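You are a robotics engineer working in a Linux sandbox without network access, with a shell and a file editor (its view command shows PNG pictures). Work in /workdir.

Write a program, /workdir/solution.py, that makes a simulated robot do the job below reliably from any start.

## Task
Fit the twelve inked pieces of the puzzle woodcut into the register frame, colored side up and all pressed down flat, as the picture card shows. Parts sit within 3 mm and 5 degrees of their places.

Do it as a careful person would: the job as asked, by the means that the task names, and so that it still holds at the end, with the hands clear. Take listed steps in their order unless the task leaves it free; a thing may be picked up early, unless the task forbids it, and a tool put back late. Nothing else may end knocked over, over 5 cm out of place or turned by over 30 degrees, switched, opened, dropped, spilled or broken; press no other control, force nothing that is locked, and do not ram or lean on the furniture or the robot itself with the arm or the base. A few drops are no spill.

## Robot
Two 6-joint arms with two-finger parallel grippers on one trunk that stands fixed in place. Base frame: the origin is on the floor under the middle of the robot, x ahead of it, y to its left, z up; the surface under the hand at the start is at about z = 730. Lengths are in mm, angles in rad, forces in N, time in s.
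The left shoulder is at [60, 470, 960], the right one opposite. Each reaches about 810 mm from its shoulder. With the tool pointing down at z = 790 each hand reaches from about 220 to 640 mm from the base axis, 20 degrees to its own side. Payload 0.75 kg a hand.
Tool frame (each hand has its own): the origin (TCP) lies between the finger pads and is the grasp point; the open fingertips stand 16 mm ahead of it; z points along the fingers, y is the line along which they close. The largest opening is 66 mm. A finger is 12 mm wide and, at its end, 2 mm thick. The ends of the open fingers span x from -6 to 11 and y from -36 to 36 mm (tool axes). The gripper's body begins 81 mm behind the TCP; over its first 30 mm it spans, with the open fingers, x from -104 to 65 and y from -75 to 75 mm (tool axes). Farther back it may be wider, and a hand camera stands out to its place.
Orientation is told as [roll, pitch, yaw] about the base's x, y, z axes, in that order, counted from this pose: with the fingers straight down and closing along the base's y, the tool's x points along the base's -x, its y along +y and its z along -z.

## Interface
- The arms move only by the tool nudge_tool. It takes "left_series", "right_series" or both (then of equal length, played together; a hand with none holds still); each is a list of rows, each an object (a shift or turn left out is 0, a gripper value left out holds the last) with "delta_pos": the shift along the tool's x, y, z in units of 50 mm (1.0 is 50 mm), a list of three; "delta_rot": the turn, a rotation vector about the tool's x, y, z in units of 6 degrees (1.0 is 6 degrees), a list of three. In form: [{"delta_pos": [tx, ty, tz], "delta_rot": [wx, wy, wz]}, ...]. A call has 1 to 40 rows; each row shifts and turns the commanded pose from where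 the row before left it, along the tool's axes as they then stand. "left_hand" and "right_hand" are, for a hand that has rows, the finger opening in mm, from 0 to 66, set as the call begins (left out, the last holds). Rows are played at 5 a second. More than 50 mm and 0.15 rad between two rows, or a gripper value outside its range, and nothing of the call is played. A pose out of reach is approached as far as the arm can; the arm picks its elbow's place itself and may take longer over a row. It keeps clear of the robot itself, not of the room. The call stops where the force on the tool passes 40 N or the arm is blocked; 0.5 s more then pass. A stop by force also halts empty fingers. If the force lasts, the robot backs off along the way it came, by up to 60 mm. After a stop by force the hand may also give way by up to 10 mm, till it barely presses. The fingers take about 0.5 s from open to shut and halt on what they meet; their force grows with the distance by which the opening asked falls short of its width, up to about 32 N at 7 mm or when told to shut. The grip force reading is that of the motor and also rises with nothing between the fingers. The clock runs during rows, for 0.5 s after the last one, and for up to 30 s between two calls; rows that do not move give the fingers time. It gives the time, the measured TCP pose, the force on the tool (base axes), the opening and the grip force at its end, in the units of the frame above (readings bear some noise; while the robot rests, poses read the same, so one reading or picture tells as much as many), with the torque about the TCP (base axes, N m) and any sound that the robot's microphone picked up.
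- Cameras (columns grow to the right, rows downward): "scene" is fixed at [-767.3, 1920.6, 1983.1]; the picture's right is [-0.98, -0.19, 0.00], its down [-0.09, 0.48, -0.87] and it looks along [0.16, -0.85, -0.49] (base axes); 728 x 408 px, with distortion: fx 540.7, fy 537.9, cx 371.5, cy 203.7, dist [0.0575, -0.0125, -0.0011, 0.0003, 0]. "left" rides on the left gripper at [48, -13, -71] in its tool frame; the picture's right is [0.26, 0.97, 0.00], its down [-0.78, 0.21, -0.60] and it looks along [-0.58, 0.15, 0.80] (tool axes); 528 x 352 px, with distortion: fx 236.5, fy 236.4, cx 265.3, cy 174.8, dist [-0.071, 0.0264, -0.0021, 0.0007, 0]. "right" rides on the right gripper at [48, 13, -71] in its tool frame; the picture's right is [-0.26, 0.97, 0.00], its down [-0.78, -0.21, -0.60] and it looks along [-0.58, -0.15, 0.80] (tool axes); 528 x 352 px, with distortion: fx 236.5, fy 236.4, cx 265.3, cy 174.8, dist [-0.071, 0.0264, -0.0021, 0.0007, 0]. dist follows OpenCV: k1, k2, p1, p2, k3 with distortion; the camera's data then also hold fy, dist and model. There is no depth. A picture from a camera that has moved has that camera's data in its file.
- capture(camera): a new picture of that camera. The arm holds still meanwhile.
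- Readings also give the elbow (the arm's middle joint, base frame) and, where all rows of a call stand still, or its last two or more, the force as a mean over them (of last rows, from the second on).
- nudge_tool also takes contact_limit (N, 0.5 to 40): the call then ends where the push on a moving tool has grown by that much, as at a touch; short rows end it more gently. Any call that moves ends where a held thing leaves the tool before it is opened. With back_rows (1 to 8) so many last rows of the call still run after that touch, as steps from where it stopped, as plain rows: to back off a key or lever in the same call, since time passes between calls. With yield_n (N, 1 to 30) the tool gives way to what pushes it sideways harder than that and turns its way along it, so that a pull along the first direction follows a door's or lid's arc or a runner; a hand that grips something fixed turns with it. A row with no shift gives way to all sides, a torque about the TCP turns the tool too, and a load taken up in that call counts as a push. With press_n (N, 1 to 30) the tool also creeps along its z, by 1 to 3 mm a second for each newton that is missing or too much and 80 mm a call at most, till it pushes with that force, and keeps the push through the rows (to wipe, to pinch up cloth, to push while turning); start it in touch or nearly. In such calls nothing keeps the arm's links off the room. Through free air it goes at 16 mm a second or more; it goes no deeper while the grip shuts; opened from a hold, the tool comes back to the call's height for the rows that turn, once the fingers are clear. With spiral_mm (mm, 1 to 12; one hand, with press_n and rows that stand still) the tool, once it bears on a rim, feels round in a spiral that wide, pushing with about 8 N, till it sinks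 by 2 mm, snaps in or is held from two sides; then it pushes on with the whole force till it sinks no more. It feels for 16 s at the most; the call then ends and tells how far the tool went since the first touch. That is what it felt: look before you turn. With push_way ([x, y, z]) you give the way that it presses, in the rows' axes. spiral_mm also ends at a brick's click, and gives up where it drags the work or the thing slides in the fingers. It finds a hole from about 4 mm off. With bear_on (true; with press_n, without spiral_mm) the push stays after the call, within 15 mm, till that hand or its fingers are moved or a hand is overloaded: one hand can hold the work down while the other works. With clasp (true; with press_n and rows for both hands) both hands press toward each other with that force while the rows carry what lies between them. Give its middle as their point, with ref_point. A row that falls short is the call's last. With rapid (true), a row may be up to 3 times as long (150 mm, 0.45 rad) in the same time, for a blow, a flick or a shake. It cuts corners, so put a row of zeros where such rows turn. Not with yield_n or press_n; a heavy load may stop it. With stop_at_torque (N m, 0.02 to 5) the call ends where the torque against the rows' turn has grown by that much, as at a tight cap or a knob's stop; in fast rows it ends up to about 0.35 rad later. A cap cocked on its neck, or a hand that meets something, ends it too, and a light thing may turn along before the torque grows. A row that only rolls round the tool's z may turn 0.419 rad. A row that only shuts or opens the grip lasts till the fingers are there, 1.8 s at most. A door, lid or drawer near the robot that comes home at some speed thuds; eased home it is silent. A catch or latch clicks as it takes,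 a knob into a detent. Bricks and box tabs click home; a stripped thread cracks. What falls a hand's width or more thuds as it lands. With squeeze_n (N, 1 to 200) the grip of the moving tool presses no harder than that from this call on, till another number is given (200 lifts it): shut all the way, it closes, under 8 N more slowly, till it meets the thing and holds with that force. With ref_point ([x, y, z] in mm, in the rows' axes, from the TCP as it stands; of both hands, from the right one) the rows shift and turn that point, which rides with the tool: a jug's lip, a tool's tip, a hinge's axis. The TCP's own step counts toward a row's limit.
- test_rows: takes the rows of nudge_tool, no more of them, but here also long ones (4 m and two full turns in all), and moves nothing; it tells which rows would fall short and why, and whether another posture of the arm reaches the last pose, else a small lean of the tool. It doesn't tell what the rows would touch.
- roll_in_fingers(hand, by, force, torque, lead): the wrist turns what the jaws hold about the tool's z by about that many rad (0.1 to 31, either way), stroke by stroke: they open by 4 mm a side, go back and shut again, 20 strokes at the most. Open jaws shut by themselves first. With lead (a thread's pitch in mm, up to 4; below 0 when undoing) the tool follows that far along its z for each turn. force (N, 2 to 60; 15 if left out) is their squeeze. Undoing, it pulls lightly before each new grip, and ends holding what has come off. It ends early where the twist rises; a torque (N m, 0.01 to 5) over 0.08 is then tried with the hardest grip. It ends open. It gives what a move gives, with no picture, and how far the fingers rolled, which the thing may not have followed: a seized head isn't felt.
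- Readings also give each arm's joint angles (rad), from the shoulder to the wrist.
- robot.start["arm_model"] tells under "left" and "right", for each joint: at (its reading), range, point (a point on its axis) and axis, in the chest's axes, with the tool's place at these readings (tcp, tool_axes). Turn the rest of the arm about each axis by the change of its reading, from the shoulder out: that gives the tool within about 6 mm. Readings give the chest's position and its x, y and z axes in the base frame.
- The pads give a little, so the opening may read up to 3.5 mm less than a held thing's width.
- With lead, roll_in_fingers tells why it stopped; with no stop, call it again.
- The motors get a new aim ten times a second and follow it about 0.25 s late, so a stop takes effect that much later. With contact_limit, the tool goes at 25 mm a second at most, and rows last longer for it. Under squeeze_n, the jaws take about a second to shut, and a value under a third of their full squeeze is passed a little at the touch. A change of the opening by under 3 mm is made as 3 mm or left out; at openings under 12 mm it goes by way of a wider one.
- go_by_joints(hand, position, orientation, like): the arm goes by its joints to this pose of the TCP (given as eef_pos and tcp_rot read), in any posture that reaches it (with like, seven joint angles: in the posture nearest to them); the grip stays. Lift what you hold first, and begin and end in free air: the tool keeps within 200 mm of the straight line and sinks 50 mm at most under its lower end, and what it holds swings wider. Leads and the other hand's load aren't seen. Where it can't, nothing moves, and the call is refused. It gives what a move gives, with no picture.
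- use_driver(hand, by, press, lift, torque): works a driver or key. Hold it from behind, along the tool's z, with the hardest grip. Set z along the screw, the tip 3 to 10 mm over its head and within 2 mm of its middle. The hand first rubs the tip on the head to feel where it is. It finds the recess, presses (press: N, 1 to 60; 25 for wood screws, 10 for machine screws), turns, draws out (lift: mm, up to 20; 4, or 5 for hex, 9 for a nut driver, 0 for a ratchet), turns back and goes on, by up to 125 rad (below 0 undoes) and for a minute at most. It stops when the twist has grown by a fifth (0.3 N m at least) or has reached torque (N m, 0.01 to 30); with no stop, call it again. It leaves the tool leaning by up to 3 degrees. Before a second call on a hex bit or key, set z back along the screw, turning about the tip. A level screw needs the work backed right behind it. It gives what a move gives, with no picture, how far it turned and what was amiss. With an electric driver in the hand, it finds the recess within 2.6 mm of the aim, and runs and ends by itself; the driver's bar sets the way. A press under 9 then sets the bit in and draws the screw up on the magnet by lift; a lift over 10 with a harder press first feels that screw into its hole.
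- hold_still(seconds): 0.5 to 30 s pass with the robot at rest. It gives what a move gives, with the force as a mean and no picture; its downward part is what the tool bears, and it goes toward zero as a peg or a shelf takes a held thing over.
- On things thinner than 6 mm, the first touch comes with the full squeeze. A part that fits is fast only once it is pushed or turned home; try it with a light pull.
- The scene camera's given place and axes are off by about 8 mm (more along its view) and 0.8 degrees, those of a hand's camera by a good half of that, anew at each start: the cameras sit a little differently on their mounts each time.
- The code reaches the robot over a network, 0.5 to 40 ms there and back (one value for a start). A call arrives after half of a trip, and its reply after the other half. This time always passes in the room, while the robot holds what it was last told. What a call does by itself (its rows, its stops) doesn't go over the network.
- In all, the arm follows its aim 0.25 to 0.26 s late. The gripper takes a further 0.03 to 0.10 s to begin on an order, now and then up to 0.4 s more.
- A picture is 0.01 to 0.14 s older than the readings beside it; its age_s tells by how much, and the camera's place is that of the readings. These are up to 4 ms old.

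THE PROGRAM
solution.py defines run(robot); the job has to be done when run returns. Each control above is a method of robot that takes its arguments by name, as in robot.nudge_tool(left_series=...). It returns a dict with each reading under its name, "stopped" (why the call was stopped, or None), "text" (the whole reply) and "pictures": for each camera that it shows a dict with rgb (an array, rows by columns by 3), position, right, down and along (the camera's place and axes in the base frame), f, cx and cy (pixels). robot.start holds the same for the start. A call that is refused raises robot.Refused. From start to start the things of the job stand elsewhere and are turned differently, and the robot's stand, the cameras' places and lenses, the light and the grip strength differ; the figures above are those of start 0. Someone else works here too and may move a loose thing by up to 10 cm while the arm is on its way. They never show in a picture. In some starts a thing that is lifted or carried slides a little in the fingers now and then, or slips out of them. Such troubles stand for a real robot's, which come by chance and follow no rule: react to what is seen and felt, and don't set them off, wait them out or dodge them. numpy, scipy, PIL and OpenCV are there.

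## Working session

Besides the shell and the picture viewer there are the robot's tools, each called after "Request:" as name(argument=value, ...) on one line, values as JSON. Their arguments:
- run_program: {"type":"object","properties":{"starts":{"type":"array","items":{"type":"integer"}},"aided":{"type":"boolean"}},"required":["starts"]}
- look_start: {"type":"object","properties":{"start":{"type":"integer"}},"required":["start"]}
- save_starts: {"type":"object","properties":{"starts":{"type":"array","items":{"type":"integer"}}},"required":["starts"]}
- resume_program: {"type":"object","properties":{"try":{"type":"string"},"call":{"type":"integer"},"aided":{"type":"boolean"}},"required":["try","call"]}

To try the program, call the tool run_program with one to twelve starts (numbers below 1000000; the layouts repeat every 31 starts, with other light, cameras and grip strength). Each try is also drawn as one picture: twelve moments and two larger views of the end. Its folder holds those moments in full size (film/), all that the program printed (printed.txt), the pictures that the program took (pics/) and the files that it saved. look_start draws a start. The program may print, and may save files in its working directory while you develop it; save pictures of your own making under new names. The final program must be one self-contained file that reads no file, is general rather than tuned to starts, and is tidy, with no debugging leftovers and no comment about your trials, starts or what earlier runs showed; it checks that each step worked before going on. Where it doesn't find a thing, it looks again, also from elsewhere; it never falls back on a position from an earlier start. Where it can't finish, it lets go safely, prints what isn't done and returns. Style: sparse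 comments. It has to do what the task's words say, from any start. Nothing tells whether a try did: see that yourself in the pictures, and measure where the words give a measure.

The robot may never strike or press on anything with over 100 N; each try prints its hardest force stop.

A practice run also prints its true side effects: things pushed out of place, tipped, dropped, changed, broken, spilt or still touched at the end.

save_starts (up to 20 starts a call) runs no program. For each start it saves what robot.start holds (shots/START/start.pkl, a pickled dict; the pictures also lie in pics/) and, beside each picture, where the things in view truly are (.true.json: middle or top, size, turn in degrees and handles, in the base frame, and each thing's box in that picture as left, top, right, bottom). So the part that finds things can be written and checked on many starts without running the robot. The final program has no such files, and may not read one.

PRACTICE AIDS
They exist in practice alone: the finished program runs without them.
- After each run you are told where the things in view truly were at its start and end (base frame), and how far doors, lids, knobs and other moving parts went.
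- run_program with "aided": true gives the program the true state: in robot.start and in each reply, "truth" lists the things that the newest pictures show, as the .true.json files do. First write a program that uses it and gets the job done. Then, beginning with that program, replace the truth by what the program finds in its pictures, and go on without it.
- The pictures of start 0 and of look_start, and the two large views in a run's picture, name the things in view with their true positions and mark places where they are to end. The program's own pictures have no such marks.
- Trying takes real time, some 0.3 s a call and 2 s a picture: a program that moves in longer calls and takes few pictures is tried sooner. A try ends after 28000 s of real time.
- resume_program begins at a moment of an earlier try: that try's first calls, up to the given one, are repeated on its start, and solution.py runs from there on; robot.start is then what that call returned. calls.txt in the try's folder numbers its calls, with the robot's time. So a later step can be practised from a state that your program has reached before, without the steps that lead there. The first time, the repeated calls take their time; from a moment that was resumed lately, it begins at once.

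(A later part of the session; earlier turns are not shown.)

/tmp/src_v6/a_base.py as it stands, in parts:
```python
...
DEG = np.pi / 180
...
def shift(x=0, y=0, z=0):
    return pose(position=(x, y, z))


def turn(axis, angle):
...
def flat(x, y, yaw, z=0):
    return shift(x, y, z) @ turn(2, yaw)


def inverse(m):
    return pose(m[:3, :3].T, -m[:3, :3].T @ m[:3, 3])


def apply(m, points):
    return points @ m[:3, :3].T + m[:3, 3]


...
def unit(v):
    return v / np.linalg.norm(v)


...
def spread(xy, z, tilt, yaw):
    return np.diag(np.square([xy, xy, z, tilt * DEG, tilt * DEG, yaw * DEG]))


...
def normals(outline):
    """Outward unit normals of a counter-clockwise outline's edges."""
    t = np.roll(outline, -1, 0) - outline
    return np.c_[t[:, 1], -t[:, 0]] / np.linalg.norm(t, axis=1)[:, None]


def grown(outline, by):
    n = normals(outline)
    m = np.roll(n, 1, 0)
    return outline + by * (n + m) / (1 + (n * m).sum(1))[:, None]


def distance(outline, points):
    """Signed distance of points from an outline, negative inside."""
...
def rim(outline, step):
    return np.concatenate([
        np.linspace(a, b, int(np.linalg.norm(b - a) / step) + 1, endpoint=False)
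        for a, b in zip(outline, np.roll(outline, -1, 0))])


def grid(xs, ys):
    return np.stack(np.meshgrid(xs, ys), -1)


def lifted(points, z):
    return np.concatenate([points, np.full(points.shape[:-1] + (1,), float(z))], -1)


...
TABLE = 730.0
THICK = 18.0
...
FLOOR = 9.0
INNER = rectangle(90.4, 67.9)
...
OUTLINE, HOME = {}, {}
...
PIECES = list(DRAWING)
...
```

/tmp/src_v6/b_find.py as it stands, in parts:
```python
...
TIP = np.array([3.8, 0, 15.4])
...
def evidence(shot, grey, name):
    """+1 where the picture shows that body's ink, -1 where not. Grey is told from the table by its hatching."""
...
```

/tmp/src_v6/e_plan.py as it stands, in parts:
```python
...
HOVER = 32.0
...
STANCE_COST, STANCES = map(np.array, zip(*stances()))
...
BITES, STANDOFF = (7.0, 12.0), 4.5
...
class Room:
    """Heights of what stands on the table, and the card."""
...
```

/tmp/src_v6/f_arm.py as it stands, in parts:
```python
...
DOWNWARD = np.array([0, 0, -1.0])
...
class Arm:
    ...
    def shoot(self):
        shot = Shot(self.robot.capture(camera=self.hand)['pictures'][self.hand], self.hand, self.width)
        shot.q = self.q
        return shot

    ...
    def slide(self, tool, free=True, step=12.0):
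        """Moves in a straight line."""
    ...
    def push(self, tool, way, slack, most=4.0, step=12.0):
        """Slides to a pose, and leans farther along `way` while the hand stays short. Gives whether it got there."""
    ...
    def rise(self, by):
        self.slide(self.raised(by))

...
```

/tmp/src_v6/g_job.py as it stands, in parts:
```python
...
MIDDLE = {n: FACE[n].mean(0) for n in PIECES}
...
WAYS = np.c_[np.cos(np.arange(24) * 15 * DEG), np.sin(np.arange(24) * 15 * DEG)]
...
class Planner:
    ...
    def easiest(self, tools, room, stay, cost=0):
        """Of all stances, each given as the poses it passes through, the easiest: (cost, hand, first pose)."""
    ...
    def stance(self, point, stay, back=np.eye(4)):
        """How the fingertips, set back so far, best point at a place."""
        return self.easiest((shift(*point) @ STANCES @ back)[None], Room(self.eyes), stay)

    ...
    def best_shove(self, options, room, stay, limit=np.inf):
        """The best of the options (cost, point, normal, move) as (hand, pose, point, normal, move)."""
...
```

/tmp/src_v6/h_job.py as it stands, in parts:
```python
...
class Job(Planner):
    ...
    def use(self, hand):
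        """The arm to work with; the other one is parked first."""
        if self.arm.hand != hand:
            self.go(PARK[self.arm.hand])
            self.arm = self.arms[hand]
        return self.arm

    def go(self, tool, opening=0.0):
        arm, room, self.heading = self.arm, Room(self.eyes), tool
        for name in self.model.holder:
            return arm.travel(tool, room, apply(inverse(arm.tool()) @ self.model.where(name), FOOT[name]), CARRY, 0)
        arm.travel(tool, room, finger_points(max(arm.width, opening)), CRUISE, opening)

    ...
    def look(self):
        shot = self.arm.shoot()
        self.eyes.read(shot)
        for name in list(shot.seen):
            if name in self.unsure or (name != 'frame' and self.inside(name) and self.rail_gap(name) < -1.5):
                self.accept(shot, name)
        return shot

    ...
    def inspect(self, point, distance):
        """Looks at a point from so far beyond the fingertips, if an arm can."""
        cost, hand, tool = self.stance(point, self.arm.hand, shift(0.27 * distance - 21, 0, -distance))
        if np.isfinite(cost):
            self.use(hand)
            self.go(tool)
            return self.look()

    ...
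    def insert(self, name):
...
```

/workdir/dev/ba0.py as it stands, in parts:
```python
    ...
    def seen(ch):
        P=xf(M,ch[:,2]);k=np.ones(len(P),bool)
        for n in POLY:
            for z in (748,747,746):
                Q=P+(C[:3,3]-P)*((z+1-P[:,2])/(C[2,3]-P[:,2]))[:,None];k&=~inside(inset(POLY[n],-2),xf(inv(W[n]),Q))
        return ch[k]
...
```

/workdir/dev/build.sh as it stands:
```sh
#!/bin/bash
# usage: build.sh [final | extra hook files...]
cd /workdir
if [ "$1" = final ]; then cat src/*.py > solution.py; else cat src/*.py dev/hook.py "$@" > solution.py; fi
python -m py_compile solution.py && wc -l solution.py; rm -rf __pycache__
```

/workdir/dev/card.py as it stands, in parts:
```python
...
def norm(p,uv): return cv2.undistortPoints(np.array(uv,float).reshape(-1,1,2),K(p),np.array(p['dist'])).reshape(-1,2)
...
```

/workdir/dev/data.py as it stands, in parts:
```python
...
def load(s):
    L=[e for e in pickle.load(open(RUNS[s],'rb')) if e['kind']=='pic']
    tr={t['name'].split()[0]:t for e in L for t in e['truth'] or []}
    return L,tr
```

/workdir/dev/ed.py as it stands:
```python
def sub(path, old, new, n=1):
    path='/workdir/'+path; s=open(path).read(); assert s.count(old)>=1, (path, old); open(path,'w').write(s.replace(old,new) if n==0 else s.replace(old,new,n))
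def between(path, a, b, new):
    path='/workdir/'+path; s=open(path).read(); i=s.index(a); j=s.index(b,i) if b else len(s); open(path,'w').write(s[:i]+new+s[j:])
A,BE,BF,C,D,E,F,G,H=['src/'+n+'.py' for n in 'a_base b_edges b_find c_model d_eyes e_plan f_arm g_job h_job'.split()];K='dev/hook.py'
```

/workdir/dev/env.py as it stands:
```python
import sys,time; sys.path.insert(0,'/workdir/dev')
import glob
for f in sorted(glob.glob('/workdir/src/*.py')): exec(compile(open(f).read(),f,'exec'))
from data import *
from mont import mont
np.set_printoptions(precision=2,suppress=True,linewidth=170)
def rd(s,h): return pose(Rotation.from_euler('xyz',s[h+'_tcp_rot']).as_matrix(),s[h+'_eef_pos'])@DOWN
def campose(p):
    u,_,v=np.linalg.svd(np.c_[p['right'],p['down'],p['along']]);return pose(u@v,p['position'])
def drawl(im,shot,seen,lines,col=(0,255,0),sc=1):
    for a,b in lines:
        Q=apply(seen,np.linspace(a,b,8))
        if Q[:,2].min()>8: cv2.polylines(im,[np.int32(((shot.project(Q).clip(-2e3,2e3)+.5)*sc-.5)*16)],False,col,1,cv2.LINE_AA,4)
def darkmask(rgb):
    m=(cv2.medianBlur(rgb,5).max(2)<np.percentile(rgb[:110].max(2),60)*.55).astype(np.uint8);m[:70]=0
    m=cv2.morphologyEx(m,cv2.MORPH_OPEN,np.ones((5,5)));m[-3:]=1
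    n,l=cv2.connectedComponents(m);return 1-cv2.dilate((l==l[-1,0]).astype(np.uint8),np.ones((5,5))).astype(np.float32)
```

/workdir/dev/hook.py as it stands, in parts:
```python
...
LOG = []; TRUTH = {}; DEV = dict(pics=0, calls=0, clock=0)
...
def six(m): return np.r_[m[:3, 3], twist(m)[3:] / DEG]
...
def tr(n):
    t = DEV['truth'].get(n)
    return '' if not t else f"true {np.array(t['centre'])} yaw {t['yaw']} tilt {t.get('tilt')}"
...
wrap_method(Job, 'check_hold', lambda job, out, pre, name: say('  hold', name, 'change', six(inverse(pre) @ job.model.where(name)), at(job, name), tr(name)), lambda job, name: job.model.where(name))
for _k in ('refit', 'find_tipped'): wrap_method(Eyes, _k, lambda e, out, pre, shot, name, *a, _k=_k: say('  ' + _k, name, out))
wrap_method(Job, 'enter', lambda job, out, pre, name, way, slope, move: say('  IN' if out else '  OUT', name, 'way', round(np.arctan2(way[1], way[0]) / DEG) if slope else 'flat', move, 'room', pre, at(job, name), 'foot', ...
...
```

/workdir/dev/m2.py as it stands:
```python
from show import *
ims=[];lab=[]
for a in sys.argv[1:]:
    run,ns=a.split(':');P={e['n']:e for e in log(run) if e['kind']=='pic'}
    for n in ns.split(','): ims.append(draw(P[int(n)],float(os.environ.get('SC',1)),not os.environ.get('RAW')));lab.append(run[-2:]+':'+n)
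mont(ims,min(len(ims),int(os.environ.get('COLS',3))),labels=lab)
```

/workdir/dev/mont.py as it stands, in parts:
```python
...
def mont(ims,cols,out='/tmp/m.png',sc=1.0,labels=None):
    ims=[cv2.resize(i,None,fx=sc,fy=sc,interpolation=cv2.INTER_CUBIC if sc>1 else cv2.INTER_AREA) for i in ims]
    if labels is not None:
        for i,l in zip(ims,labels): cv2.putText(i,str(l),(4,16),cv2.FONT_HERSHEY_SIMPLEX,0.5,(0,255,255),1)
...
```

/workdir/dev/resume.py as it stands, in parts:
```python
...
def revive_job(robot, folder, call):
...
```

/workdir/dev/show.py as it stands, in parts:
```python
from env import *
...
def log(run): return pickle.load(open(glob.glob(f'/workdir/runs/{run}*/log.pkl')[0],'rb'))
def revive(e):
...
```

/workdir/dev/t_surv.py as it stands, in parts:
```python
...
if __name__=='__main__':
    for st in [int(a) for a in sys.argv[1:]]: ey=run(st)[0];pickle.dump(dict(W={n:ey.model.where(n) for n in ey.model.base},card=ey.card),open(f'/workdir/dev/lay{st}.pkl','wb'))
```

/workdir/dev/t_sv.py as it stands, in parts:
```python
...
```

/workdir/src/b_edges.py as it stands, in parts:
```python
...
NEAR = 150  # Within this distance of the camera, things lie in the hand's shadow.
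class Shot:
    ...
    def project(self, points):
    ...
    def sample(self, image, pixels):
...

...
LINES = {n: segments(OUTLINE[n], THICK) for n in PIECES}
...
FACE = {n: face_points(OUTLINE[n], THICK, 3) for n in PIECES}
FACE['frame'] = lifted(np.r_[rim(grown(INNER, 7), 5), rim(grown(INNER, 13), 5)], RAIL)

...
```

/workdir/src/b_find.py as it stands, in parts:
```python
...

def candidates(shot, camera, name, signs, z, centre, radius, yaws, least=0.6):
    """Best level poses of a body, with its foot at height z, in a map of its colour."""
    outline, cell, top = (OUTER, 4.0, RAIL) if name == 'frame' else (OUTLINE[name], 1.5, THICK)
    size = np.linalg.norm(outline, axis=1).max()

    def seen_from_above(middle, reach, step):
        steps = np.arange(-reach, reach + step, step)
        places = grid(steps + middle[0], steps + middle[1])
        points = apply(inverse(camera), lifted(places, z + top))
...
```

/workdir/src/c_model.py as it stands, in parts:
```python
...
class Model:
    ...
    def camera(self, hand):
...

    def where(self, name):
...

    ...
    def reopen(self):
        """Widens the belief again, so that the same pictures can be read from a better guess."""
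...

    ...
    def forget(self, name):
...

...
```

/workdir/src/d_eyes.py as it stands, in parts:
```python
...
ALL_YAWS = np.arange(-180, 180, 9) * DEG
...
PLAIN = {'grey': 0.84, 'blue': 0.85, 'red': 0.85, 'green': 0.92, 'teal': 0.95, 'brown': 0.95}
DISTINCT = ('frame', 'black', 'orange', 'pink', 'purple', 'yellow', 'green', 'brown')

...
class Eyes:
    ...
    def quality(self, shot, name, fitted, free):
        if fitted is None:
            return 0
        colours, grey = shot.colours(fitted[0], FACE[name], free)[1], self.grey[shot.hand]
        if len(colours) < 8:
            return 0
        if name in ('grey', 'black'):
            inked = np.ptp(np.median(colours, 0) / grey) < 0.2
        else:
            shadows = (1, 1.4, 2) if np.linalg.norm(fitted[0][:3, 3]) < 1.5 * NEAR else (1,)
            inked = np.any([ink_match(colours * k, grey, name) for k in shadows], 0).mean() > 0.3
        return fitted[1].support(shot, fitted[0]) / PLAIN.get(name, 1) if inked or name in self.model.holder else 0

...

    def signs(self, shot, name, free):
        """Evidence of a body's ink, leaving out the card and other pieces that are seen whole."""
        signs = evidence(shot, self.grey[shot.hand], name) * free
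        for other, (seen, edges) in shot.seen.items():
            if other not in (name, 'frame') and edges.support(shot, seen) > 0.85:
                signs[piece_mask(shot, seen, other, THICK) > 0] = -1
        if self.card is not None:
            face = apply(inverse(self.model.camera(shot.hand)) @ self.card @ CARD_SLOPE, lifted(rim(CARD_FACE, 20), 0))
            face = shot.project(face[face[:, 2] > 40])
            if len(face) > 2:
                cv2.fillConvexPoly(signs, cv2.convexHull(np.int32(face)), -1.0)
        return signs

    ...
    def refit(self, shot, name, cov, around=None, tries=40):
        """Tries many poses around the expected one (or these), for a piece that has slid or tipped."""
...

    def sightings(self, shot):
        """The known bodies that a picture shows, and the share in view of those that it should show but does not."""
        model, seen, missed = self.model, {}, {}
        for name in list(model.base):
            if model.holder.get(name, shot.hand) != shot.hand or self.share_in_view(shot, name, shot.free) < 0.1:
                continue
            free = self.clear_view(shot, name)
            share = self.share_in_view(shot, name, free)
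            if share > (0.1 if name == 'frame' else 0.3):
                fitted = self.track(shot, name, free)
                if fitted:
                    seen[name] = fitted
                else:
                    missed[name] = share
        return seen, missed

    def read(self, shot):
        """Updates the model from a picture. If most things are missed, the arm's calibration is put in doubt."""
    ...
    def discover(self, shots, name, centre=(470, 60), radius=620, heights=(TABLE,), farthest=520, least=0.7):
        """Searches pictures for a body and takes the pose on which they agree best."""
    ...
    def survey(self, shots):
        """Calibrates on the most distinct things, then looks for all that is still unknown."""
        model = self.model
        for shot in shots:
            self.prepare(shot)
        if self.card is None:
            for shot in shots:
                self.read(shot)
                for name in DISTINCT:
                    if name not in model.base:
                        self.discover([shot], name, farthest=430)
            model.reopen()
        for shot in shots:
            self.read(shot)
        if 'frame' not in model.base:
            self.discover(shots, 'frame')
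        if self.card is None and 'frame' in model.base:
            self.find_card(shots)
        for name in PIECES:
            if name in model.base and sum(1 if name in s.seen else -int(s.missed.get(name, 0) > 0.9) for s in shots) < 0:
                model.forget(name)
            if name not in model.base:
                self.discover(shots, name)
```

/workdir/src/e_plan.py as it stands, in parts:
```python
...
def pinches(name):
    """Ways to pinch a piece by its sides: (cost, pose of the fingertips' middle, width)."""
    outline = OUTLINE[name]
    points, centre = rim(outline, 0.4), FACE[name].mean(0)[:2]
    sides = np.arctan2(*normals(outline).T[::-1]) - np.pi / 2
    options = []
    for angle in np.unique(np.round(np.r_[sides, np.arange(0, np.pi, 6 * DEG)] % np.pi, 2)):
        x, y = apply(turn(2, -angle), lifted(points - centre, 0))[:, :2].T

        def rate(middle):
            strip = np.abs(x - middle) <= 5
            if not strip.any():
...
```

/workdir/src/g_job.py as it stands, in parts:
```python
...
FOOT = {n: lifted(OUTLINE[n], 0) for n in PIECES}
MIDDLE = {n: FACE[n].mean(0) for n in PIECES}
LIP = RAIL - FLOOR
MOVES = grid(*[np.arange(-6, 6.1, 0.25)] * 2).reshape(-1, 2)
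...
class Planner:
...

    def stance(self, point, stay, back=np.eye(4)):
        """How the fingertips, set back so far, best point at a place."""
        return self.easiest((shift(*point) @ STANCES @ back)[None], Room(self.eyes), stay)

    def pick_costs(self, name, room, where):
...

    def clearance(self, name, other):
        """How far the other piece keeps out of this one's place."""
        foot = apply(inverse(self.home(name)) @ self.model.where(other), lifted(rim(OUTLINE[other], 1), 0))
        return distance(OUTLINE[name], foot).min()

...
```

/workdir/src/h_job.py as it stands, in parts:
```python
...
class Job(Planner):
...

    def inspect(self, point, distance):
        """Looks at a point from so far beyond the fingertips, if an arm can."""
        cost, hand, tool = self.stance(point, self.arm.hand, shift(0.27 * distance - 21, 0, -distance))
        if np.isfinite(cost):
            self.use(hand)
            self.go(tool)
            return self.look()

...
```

View /tmp/m.png

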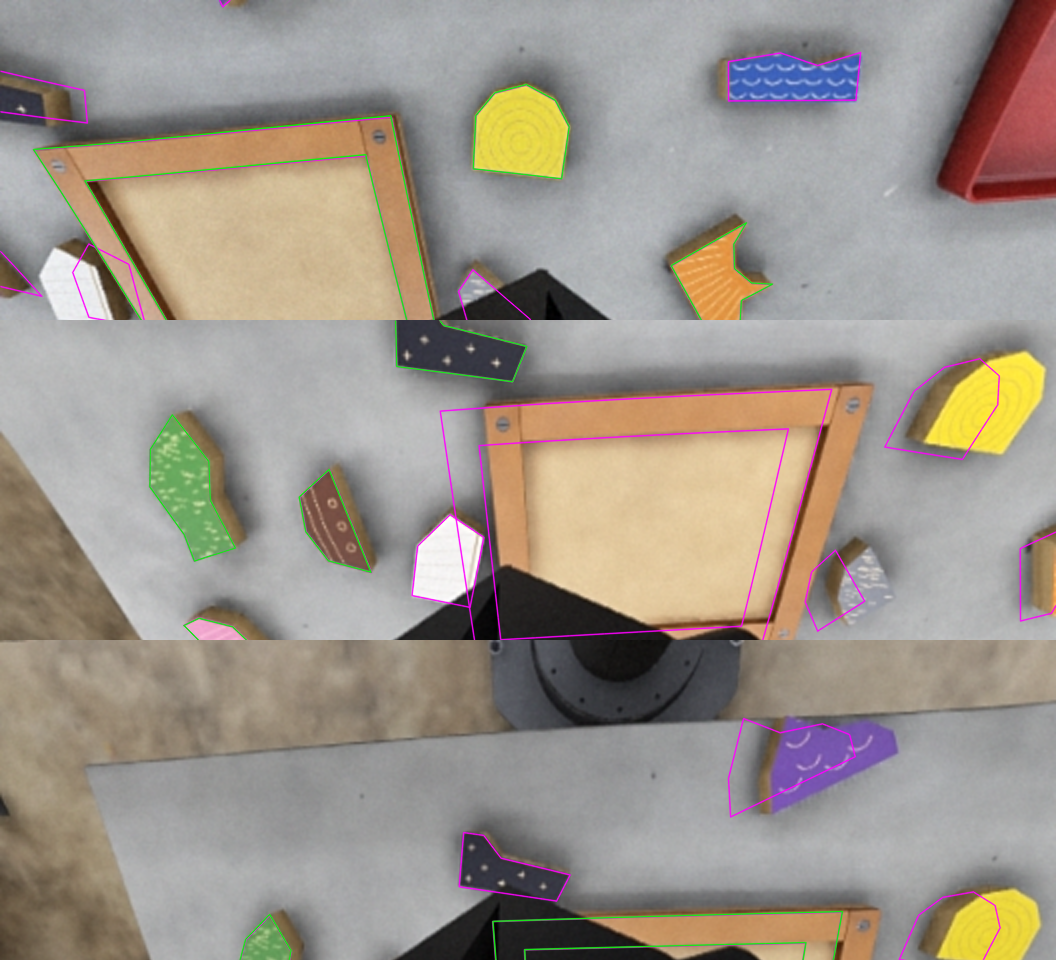

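```bash
cd /workdir && cp /tmp/src_v6/b_edges.py src/b_edges.py && python - <<'EOF'
import sys; sys.path.insert(0,'/workdir/dev')
from ed import *
sub(D,"DISTINCT = ('frame', 'black',","DISTINCT = ('black',")
between(D,"        if self.card is None:\n            for shot in shots:\n                self.read(shot)","        if self.card is None and 'frame'","""        if self.card is None:
            for shot in shots:
                self.read(shot)
                for name in DISTINCT:
                    if name not in model.base:
                        self.discover([shot], name, farthest=430)
        if 'frame' not in model.base:
            self.discover(shots, 'frame')
        model.reopen()
        for shot in shots:
            self.read(shot)
""")
EOF
cd dev; export OMP_NUM_THREADS=1 OPENBLAS_NUM_THREADS=1; (python t_sv.py ../runs/027* ../runs/028* > /tmp/a.txt &  python t_sv.py ../runs/029* ../runs/030* > /tmp/b.txt; wait); cat /tmp/a.txt /tmp/b.txt | sed 's/card True//'; ls ../runs | grep -E '^0(1[5-9]|2[0-6])' | tr '\n' ' '
```

```text
027_start14 lost [] res 1.2 teal seen 40 frame [3, 4]  []
027_start16 lost [] res 1.0 white seen 42 frame [3, 6]  []
027_start17 lost [] res 0.7 red seen 44 frame [7, 4]  []
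027_start19 lost [] res 1.0 orange seen 38 frame [2, 6]  []
028_start126 lost [] res 1.1 yellow seen 38 frame [3, 2]  []
028_start158 lost [] res 0.8 blue seen 39 frame [4, 4]  []
028_start190 lost [] res 1.9 blue seen 43 frame [4, 4]  ['13pink']
028_start222 lost [] res 1.0 red seen 40 frame [5, 4]  []
028_start254 lost [] res 1.3 grey seen 42 frame [3, 5]  []
028_start286 lost [] res 0.7 purple seen 37 frame [3, 3]  []
028_start62 lost [] res 0.8 blue seen 40 frame [3, 6]  []
028_start94 lost [] res 0.9 white seen 45 frame [3, 6]  []
029_start190 lost [] res 1.3 red seen 43 frame [4, 4]  ['13pink']
029_start316 lost ['grey'] res 2.2 blue seen 38 frame [3, 4]  ['15frame']
029_start350 lost [] res 1.5 pink seen 44 frame [3, 6]  []
029_start385 lost [] res 0.7 orange seen 51 frame [4, 5]  []
030_start411 lost [] res 0.9 black seen 41 frame [4, 4]  []
030_start444 lost [] res 1.1 blue seen 39 frame [2, 6]  []
030_start476 lost [] res 0.6 green seen 41 frame [4, 3]  []
030_start508 lost [] res 1.0 brown seen 45 frame [5, 3]  []
030_start542 lost [] res 1.3 red seen 41 frame [5, 4]  []
030_start576 lost [] res 1.1 orange seen 35 frame [3, 4]  []
015_start3 015_start4 016_start3 017_start3 018_start3 019_start3 020_start3 021_start0 021_start1 021_start3 021_start4 022_start13 022_start6 022_start9 023_start15 023_start18 023_start2 023_start5 023_start7 023_start8 024_start15 025_start10 025_start11 025_start12 025_start14 026_start14 026_start6 
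```

```bash
cd /workdir/dev; export OMP_NUM_THREADS=1 OPENBLAS_NUM_THREADS=1; (python t_sv.py ../runs/021* ../runs/022* ../runs/026_start6 > /tmp/a.txt 2>&1 &  python t_sv.py ../runs/023* ../runs/025* > /tmp/b.txt 2>&1; wait); cat /tmp/a.txt /tmp/b.txt | sed 's/card True//' | cut -c1-150; RAW=1 python m2.py 030_start508:29,30,31,32,33,34
```

```text
021_start0 lost [] res 1.0 teal seen 42 frame [3, 6]  []
021_start1 lost [] res 1.0 teal seen 43 frame [3, 6]  []
021_start3 lost [] res 1.1 yellow seen 38 frame [4, 3]  []
021_start4 lost [] res 1.2 red seen 46 frame [4, 4]  []
022_start13 lost [] res 1.1 grey seen 45 frame [4, 4]  []
022_start6 lost [] res 0.8 brown seen 39 frame [3, 5]  ['10brown', '13brown']
022_start9 lost [] res 1.0 pink seen 41 frame [2, 6]  []
026_start6 lost [] res 0.8 black seen 41 frame [3, 5]  []
023_start15 lost [] res 0.9 red seen 40 frame [5, 3]  []
023_start18 lost [] res 1.6 orange seen 37 frame [3, 3]  []
023_start2 lost [] res 0.7 green seen 36 frame [3, 3]  []
023_start5 lost [] res 1.2 orange seen 42 frame [5, 4]  []
023_start7 lost [] res 1.0 grey seen 36 frame [3, 3]  []
023_start8 lost [] res 1.3 blue seen 42 frame [4, 5]  []
025_start10 lost [] res 1.1 grey seen 43 frame [3, 6]  []
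025_start11 lost [] res 1.3 white seen 44 frame [4, 3]  []
025_start12 lost [] res 1.1 blue seen 43 frame [5, 3]  []
025_start14 lost [] res 0.8 blue seen 40 frame [3, 4]  []
```

View /tmp/m.png

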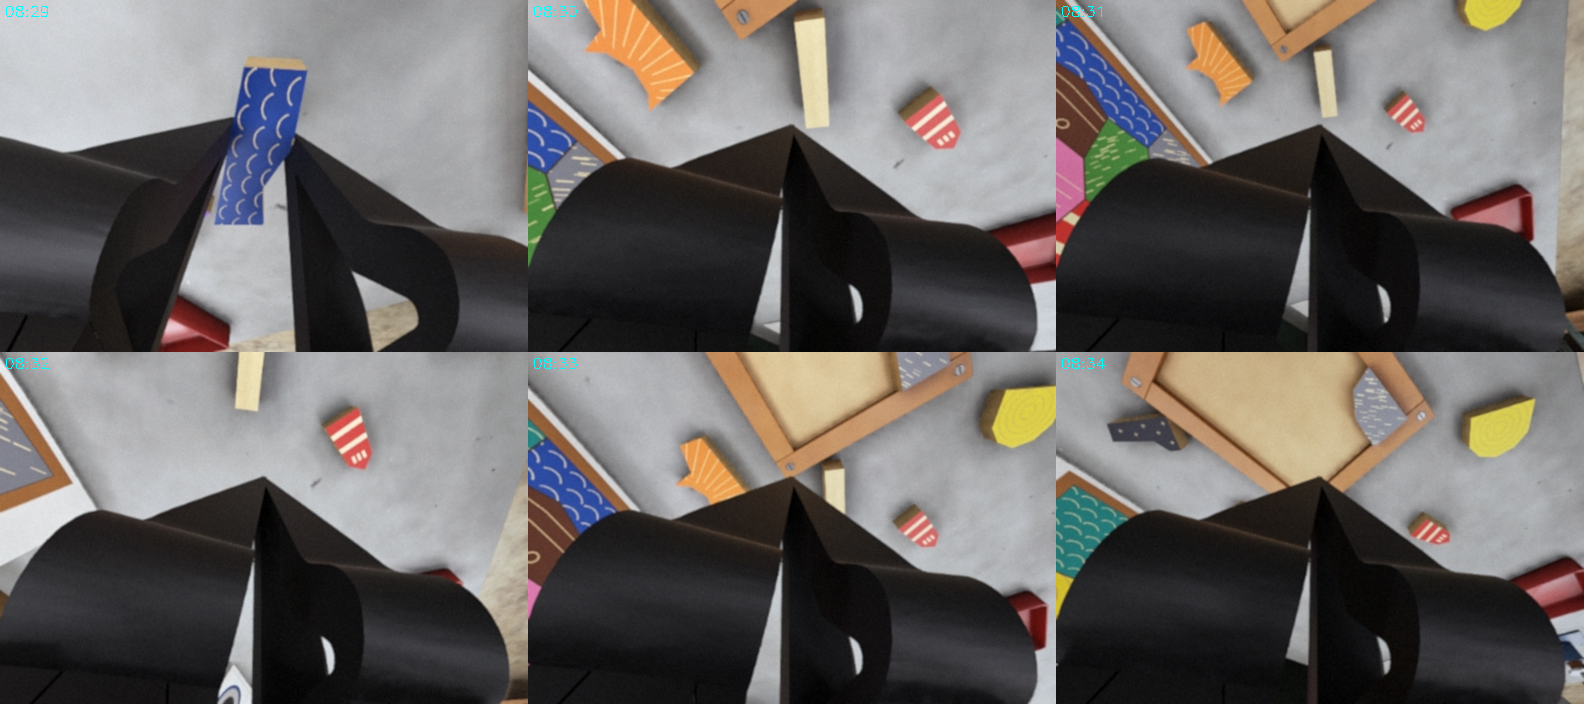

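```bash
cd /workdir; cat dev/resume.py; cat dev/x_drag.py | head -40; sed -n 72,82p runs/030_start508/calls.txt; python - <<'EOF'
import pickle
L=pickle.load(open('/workdir/runs/030_start508/log.pkl','rb'))
print([e['truth'].get('blue') for e in L if e['kind']=='pic' and e['n']==30])
EOF
```

```text
# ---- resume harness: RES = (run folder, call)
def revive_job(robot, folder, call):
    L = [e for e in pickle.load(open(f'/workdir/runs/{folder}/log.pkl', 'rb')) if e['call'] <= call]
    pic = [e for e in L if e['kind'] == 'pic'][-1]
    st = dict(robot.start); st['pictures'] = {h: [e for e in L if e['kind'] == 'pic' and e['h'] == h][-1]['pic'] for h in HANDS}
    tap = Tap(robot); tap.start = st
    job = Job(tap); m = job.model
    for k, v in pic['model'].items(): setattr(m, k, dict(v) if isinstance(v, dict) else v.astype(float))
    job.eyes.grey = dict(pic['grey']); job.eyes.card = pic['card']; job.eyes.table = {h: np.zeros((3000, 3), np.float32) for h in HANDS}
    for h, arm in job.arms.items():
        p = [e for e in L if e['kind'] == 'play' and e['h'] == h][-1]
        arm.aim, arm.lead = p['aim'], p['lead'].copy(); arm.doubt *= 0.2; arm.note(st)
        arm.opening = 0.0 if arm.width < 3 or h in m.holder.values() else arm.width
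    job.arm = job.arms[pic['h']]; job.mounted = set(HANDS)
    job.look()
    return job
def offs(job, tag=''):
    say('OFFS', tag, ' '.join('%s %.1f %.1f |' % (n[:3], *job.offset(n)[:2, 3]) for n in PIECES))
def press2(job, name, depth, goal=None, back=0.0):
    model = job.model
    spots = FACE[name][distance(OUTLINE[name], FACE[name]) < -7]
    spot = spots[np.linalg.norm(spots - MIDDLE[name], axis=1).argmin()]
    cost, hand, tool = job.stance(apply(model.where(name), spot), job.arm.hand)
    arm = job.use(hand)
    job.go(shift(z=HOVER) @ tool); job.look()
    before = model.where(name)
    inward = (SHOULDER[hand] - tool[:3, 3]) * (1, 1, 0); inward /= np.linalg.norm(inward)
    job.disturb(job.neighbours(name), spread(0.6, 0, 0, 0.6)); job.disturb([name], spread(1.2, 0, 0, 1.2))
    arm.slide(shift(z=8) @ tool)
    e0 = arm.error(tool)
    low = shift(*(back * depth * inward + (0, 0, -depth))) @ tool
    arm.slide(low, False)
    e1 = arm.error(tool); F = DEV['reply'][hand + '_ft_force']
    move = np.zeros(3)
    if goal is not None:
        move = job.home(name)[:3, :2] @ (goal - job.offset(name)[:2, 3])
        arm.push(shift(*move) @ low, move / np.linalg.norm(move), 0.5, 3)
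    e2 = arm.error(tool)
    arm.relax(); arm.rise(HOVER); job.look()
    d = model.where(name)[:3, 3] - before[:3, 3]
    print(name[:4], depth, 'e0', e0[:2], 'e1', e1, 'Fz', F[2], 'want', move[:2], 'e2', e2[:2], 'moved', d[:2], 'yaw %.1f' % (yaw_of(inverse(before) @ model.where(name)) / DEG), 'in', inward[:2])
def run(robot):
    job = revive_job(robot, '023_start15', 375)
    offs(job)
    for n in ORDER: press2(job, n, 2.5, None, 0.3)
    offs(job)
    for n in ['brown', 'white', 'pink', 'green', 'blue', 'red']:
        press2(job, n, 3.0, np.array([1.5, 1.5]), 0.3)
        press2(job, n, 3.0, np.array([0., 0]), 0.3)
    offs(job)
    pickle.dump(LOG, open('log.pkl', 'wb'))
72 96.8 s capture
73 102.1 s nudge_tool
74 102.8 s nudge_tool
75 103.5 s go_by_joints
76 105.1 s nudge_tool
77 105.1 s capture
78 107.9 s nudge_tool
79 107.9 s capture
80 110.9 s nudge_tool
81 110.9 s capture
82 114.1 s nudge_tool
[{'name': 'blue woodcut piece', 'centre': [487.0, 244.0, 742.0], 'size': [77.0, 23.0, 18.0], 'yaw': 67.0, 'tilt': 90, 'foot_top_z': [730.0, 753.0]}]
```

```bash
cd /workdir && python - <<'EOF'
import sys; sys.path.insert(0,'/workdir/dev')
from ed import *
sub(BF,'''def candidates(shot, camera''','''def stands(name):
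    """Poses in which a piece can stand on its side, its face looking along x from over the origin."""
    hull, middle = cv2.convexHull(np.float32(OUTLINE[name]))[:, 0], MIDDLE[name]
    for a, b, out in zip(hull, np.roll(hull, -1, 0), normals(hull)):
        if (middle[:2] - a) @ (b - a) > 0 > (middle[:2] - b) @ (b - a):
            upright = turn(1, 90 * DEG) @ turn(2, -np.arctan2(out[1], out[0]))
            yield shift(z=(a - middle[:2]) @ out) @ upright @ shift(*-middle)


def standing_candidates(shot, camera, name, signs, centre, radius):
    """Best poses of a piece on its side, on the table or in the frame."""
    def inked(points):
        return shot.sample(signs, shot.project(apply(inverse(camera), points))).mean(-1)

    places = lifted(grid(*[np.arange(-radius, radius, 3.0)] * 2).reshape(-1, 2) + centre, 0)
    face, ring = FACE[name][::3], lifted(rim(grown(OUTLINE[name], 3), 6), THICK)
    found = []
    for stand, z in product(stands(name), (TABLE, TABLE + FLOOR)):
        spots = places[inked(places[:, None] + (0, 0, z) + apply(stand, face)[:, 2:] * (0, 0, 1)) > 0.3]
        for yaw in ALL_YAWS:
            m = flat(0, 0, yaw, z) @ stand
            facing = spots[(camera[:3, 3] - spots) @ m[:3, 2] > 40, None]
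            if len(facing):
                score = inked(facing + apply(m, face)) - 0.7 * inked(facing + apply(m, ring))
                found.append((score.max(), shift(*facing[score.argmax(), 0]) @ m))
    return [m for score, m in sorted(found, key=lambda one: -one[0])[:4] if score > 0.6]


def candidates(shot, camera''')
sub(G,"MIDDLE = {n: FACE[n].mean(0) for n in PIECES}\n","")
sub(BE,"FACE['frame'] =","MIDDLE = {n: FACE[n].mean(0) for n in PIECES}\nFACE['frame'] =")
sub(E,"FACE[name].mean(0)[:2]","MIDDLE[name][:2]")
sub(D,'''    def signs(self, shot, name, free):''','''    def signs(self, shot, name, free, light=1.0):''')
sub(D,"signs = evidence(shot, self.grey[shot.hand], name) * free","signs = evidence(shot, light * self.grey[shot.hand], name) * free")
sub(D,"shadows = (1, 1.4, 2) if np.linalg.norm(fitted[0][:3, 3]) < 1.5 * NEAR else (1,)","shadows = (1, 1.4, 2) if np.linalg.norm(fitted[0][:3, 3]) < 1.5 * NEAR else (1,)")
sub(D,'''    def sightings(self''','''    def find_standing(self, shot, name, centre, radius):
        """Looks for a piece on its side; its face then gets less light."""
        around = [m for light in (0.75, 0.45) for m in standing_candidates(
            shot, self.model.camera(shot.hand), name, self.signs(shot, name, shot.free, light), centre, radius)]
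        return bool(around) and self.refit(shot, name, spread(2, 3, 5, 3), around, 8)

    def sightings(self''')
sub(G,'''    def stance(self, point, stay, back=np.eye(4)):
        """How the fingertips, set back so far, best point at a place."""
        return self.easiest((shift(*point) @ STANCES @ back)[None], Room(self.eyes), stay)
''','''    def stance(self, point, stay, back=np.eye(4), cost=0):
        """How the fingertips, set back so far, best point at a place."""
        return self.easiest((shift(*point) @ STANCES @ back)[None], Room(self.eyes), stay, cost)
''')
sub(H,'''    def inspect(self, point, distance):
        """Looks at a point from so far beyond the fingertips, if an arm can."""
        cost, hand, tool = self.stance(point, self.arm.hand, shift(0.27 * distance - 21, 0, -distance))
''','''    def inspect(self, point, distance, way=None):
        """Looks at a point from so far beyond the fingertips, if an arm can; given a way, aslant along it."""
        astray = 0 if way is None else 60 * np.square(STANCES[:, :2, :3] @ (-0.26, 0, 0.97) - 0.7 * way).sum(1)
        cost, hand, tool = self.stance(point, self.arm.hand, shift(0.27 * distance - 21, 0, -distance), astray)
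''')
sub(K,"for _k in ('refit', 'find_tipped')","for _k in ('refit', 'find_tipped', 'find_standing')")
EOF
cat > dev/x_stand.py <<'EOF'
def run(robot):
    job = revive_job(robot, '030_start508', 77)
    m = job.model; last = m.where('blue'); m.forget('blue'); print(six(last))
    for way in WAYS[::4]:
        shot = job.inspect(apply(last, MIDDLE['blue']), 90, way)
        t0 = time.process_time()
        ok = job.eyes.find_standing(shot, 'blue', last[:2, 3], 110)
        print(way, job.arm.hand, unit(apply(last, MIDDLE['blue']) - m.camera(job.arm.hand)[:3, 3]) * 10, ok, ok and (apply(m.where('blue'), np.array([0, 0, 9])), m.where('blue')[:3, 2] * 10), round(time.process_time() - t0, 1))
        if ok: m.forget('blue')
    pickle.dump(LOG, open('log.pkl', 'wb'))
EOF
dev/build.sh dev/resume.py dev/x_stand.py
```

```text
2233 solution.py
```

Request:
resume_program(try="030_start508", call=77, aided=true)

```text
start 508: the program ran to its end; ended at 143 s after 14 calls; force stops 0; side effects: none; picture: runs/031_start508/film.png
truly, at the start (base frame, mm): grey woodcut piece middle [479.0, 239.0, 739.0], turned -78.0 degrees; blue woodcut piece middle [531.0, 342.0, 739.0], turned 134.0 degrees; teal woodcut piece middle [304.0, 70.0, 739.0], turned 35.0 degrees; green woodcut piece middle [402.0, -80.0, 739.0], turned 165.0 degrees; brown woodcut piece middle [295.0, -121.0, 739.0], turned -58.0 degrees; yellow woodcut piece middle [307.0, 259.0, 739.0], turned -27.0 degrees; white woodcut piece middle [294.0, -215.0, 739.0], turned -15.0 degrees; pink woodcut piece middle [501.0, -140.0, 739.0], turned 24.0 degrees; red woodcut piece middle [417.0, 334.0, 739.0], turned 18.0 degrees; black woodcut piece middle [555.0, 10.0, 739.0], turned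 50.0 degrees; purple woodcut piece middle [494.0, 434.0, 739.0], turned -32.0 degrees; orange woodcut piece middle [587.0, 162.0, 739.0], turned 93.0 degrees; picture card middle [772.0, 117.0, 863.0], turned -96.0 degrees
truly, at the end (base frame, mm): grey woodcut piece middle [381.0, 153.0, 748.0], turned -90.0 degrees; blue woodcut piece middle [487.0, 244.0, 742.0], turned 67.0 degrees; teal woodcut piece middle [304.0, 70.0, 739.0], turned 35.0 degrees; green woodcut piece middle [402.0, -80.0, 739.0], turned 165.0 degrees; brown woodcut piece middle [295.0, -121.0, 739.0], turned -58.0 degrees; yellow woodcut piece middle [307.0, 259.0, 739.0], turned -27.0 degrees; white woodcut piece middle [294.0, -215.0, 739.0], turned -15.0 degrees; pink woodcut piece middle [501.0, -140.0, 739.0], turned 24.0 degrees; red woodcut piece middle [417.0, 334.0, 739.0], turned 18.0 degrees; black woodcut piece middle [555.0, 10.0, 739.0], turned 50.0 degrees; purple woodcut piece middle [494.0, 434.0, 739.0], turned -32.0 degrees; orange woodcut piece middle [587.0, 162.0, 739.0], turned 93.0 degrees; picture card middle [772.0, 117.0, 863.0], turned -96.0 degrees; scrap tray middle [350.0, 610.0, 745.0], turned -90.0 degrees
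[ 495.7  241.   730.     0.     0.    49.4]
[ 1.  0.] left [ 5.9  0.5 -8. ] True (array([ 484.7,  247.3,  741.6]), array([-9.2,  4. , -0.2])) 0.7
[ 0.5  0.9] left [ 2.8  6.  -7.5] False False 0.6
[-0.5  0.9] left [-2.9  3.9 -8.7] False False 0.5
[-1.  0.] left [-4.9 -0.5 -8.7] False False 0.6
[-0.5 -0.9] left [-2.9 -5.9 -7.5] False False 0.6
[ 0.5 -0.9] left [ 3.7 -5.4 -7.6] True (array([ 482.6,  250. ,  747.2]), array([-9.3,  3.5, -0.3])) 0.7
```

```bash
cd /workdir/dev; export OMP_NUM_THREADS=1 OPENBLAS_NUM_THREADS=1; cat > t_stand.py <<'EOF'
from show import *
ims=[]
for e in [e for e in log(sys.argv[1]) if e['kind']=='pic'][int(sys.argv[3]):int(sys.argv[4])]:
    ey,sh=revive(e);m=ey.model;n=sys.argv[2]
    if n in m.base: m.forget(n)
    ey.read(sh);im=np.uint8(sh.rgb).copy()
    ok=ey.find_standing(sh,n,np.array(e['truth'][n]['centre'][:2]) if n in e['truth'] else np.array([487,244]),110)
    if ok: drawl(im,sh,sh.seen[n][0],LINES[n],(0,255,0));print(e['n'],ey.quality(sh,n,sh.seen[n],sh.free),apply(m.where(n),np.array([0,0,9])),m.where(n)[:3,2])
    ims.append(im[:220])
mont(ims,3)
EOF
python t_stand.py 031_start508 blue 1 7
```

```text
2 0.9807160219312998 [481.1  246.73 747.81] [-0.9   0.43 -0.04]
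7 0.9497943303700885 [482.61 250.01 747.19] [-0.93  0.35 -0.03]
```

View /tmp/m.png

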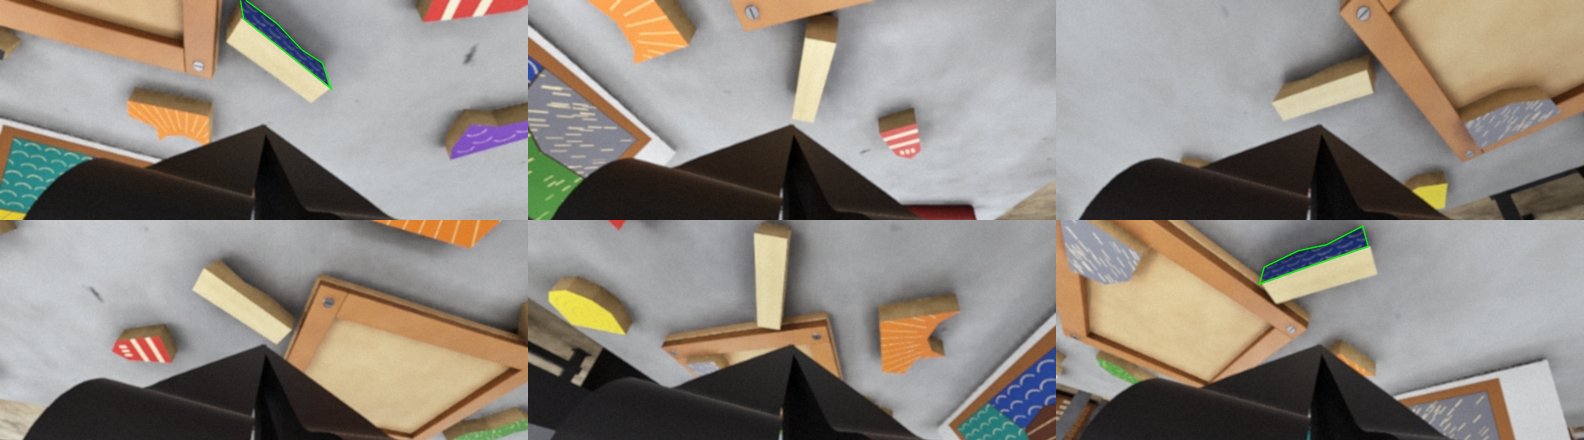

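```bash
cd /workdir && python - <<'EOF'
import sys; sys.path.insert(0,'/workdir/dev')
from ed import *
between(BF,"def standing_candidates","def candidates(shot",'''def standing_candidates(shot, camera, name, signs, places):
    """Best poses of a piece that stands on its side at one of these places."""
    def inked(points):
        return shot.sample(signs, shot.project(apply(inverse(camera), points))).mean(-1)

    face, ring, found = FACE[name][::3], lifted(rim(grown(OUTLINE[name], 3), 6), THICK), []
    for stand in stands(name):
        spots = places[inked(places[:, None] + apply(stand, face) * (0, 0, 1)) > 0.3]
        for yaw in ALL_YAWS:
            m = turn(2, yaw) @ stand
            facing = spots[(camera[:3, 3] - spots) @ m[:3, 2] > 40, None]
            if len(facing):
                score = inked(facing + apply(m, face)) - 0.7 * inked(facing + apply(m, ring))
                found.append((score.max(), shift(*facing[score.argmax(), 0]) @ m))
    return [m for score, m in sorted(found, key=lambda one: -one[0])[:4] if score > 0.6]


''')
between(D,"        around = [m for light in","        return bool(around) and self.refit(shot, name, spread(2, 3, 5, 3)",'''        camera, places = self.model.camera(shot.hand), grid(*[np.arange(-radius, radius, 3.0)] * 2).reshape(-1, 2)
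        places = lifted(places + centre, TABLE)
        places[distance(INNER, apply(inverse(self.model.where('frame')), places)) < 0, 2] += FLOOR
        around = [m for light in (0.75, 0.45)
                  for m in standing_candidates(shot, camera, name, self.signs(shot, name, shot.free, light), places)]
''')
sub(G,'''    def clearance(self, name, other):''','''    def way_over(self, name, stay):
        """A push high up on a standing piece's face, which lays it on its back."""
        where = self.model.where(name)
        middle, out = apply(where, MIDDLE[name]), unit(where[:3, 2] * (1, 1, 0))
        points = apply(where, lifted(rim(OUTLINE[name], 2), THICK))
        options = [(np.hypot(*(p - middle)[:2]) / 4 - (p - middle)[2] / 2, p, out, -28 * out) for p in points]
        return self.best_shove(options, Room(self.eyes, name), stay)

    def clearance(self, name, other):''')
EOF
cat > dev/x_stand.py <<'EOF'
MODE = 0
def run(robot):
    job = revive_job(robot, '030_start508', 77)
    m = job.model; last = m.where('blue'); m.forget('blue')
    shot = job.inspect(apply(last, MIDDLE['blue']), 90, WAYS[0])
    print(job.eyes.find_standing(shot, 'blue', last[:2, 3], 110), apply(m.where('blue'), np.array([0, 0, 9])))
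    hand, tool, point, out, move = job.way_over('blue', job.arm.hand)
    print(hand, point, out, apply(tool, TIP), tool[:3, 2])
    arm = job.use(hand); back = shift(*STANDOFF * out)
    tool = shift(z=3) @ tool
    job.go(shift(z=HOVER + 12) @ back @ tool); job.look()
    arm.slide(shift(z=17) @ back @ tool); arm.push(back @ tool, DOWNWARD, 2.5, 2)
    for s in (5, 10, 15, 20, 28):
        arm.slide(shift(*(-s * out + (0, 0, MODE * min(s, 8) * 0.7))) @ tool, False); job.arm.shoot(); print(s, apply(arm.tool(), TIP), tr('blue'))
    arm.rise(40); job.look(); print(tr('blue'))
    pickle.dump(LOG, open('log.pkl', 'wb'))
EOF
dev/build.sh dev/resume.py dev/x_stand.py
```

```text
2248 solution.py
```

Request:
resume_program(try="030_start508", call=77, aided=true)

```text
start 508: the program ran to its end; ended at 124 s after 19 calls; force stops 0; side effects: none; picture: runs/032_start508/film.png
truly, at the start (base frame, mm): grey woodcut piece middle [479.0, 239.0, 739.0], turned -78.0 degrees; blue woodcut piece middle [531.0, 342.0, 739.0], turned 134.0 degrees; teal woodcut piece middle [304.0, 70.0, 739.0], turned 35.0 degrees; green woodcut piece middle [402.0, -80.0, 739.0], turned 165.0 degrees; brown woodcut piece middle [295.0, -121.0, 739.0], turned -58.0 degrees; yellow woodcut piece middle [307.0, 259.0, 739.0], turned -27.0 degrees; white woodcut piece middle [294.0, -215.0, 739.0], turned -15.0 degrees; pink woodcut piece middle [501.0, -140.0, 739.0], turned 24.0 degrees; red woodcut piece middle [417.0, 334.0, 739.0], turned 18.0 degrees; black woodcut piece middle [555.0, 10.0, 739.0], turned 50.0 degrees; purple woodcut piece middle [494.0, 434.0, 739.0], turned -32.0 degrees; orange woodcut piece middle [587.0, 162.0, 739.0], turned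 93.0 degrees; picture card middle [772.0, 117.0, 863.0], turned -96.0 degrees
truly, at the end (base frame, mm): grey woodcut piece middle [381.0, 153.0, 748.0], turned -90.0 degrees; blue woodcut piece middle [510.0, 238.0, 739.0], turned 68.0 degrees; teal woodcut piece middle [304.0, 70.0, 739.0], turned 35.0 degrees; green woodcut piece middle [402.0, -80.0, 739.0], turned 165.0 degrees; brown woodcut piece middle [295.0, -121.0, 739.0], turned -58.0 degrees; yellow woodcut piece middle [307.0, 259.0, 739.0], turned -27.0 degrees; white woodcut piece middle [294.0, -215.0, 739.0], turned -15.0 degrees; pink woodcut piece middle [501.0, -140.0, 739.0], turned 24.0 degrees; red woodcut piece middle [417.0, 334.0, 739.0], turned 18.0 degrees; black woodcut piece middle [555.0, 10.0, 739.0], turned 50.0 degrees; purple woodcut piece middle [494.0, 434.0, 739.0], turned -32.0 degrees; orange woodcut piece middle [587.0, 162.0, 739.0], turned 93.0 degrees; picture card middle [772.0, 117.0, 863.0], turned -96.0 degrees; scrap tray middle [350.0, 610.0, 745.0], turned -90.0 degrees
True [ 484.5  247.2  741.9]
left [ 475.8  250.3  753.3] [-0.9  0.4 -0. ] [ 470.5  250.9  747.8] [ 0.3  0.1 -1. ]
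5 [ 474.1  247.9  750.3] true [ 491.  242.  742.] yaw 67.0 tilt 84
10 [ 479.2  245.1  750.3] true [ 495.  241.  744.] yaw 67.0 tilt 69
15 [ 482.7  243.7  749.8] true [ 510.  238.  739.] yaw 68.0 tilt 0
20 [ 487.9  242.8  750.1] true [ 510.  238.  739.] yaw 68.0 tilt 0
28 [ 495.6  238.3  749.4] true [ 510.  238.  739.] yaw 68.0 tilt 0
true [ 510.  238.  739.] yaw 68.0 tilt 0
```

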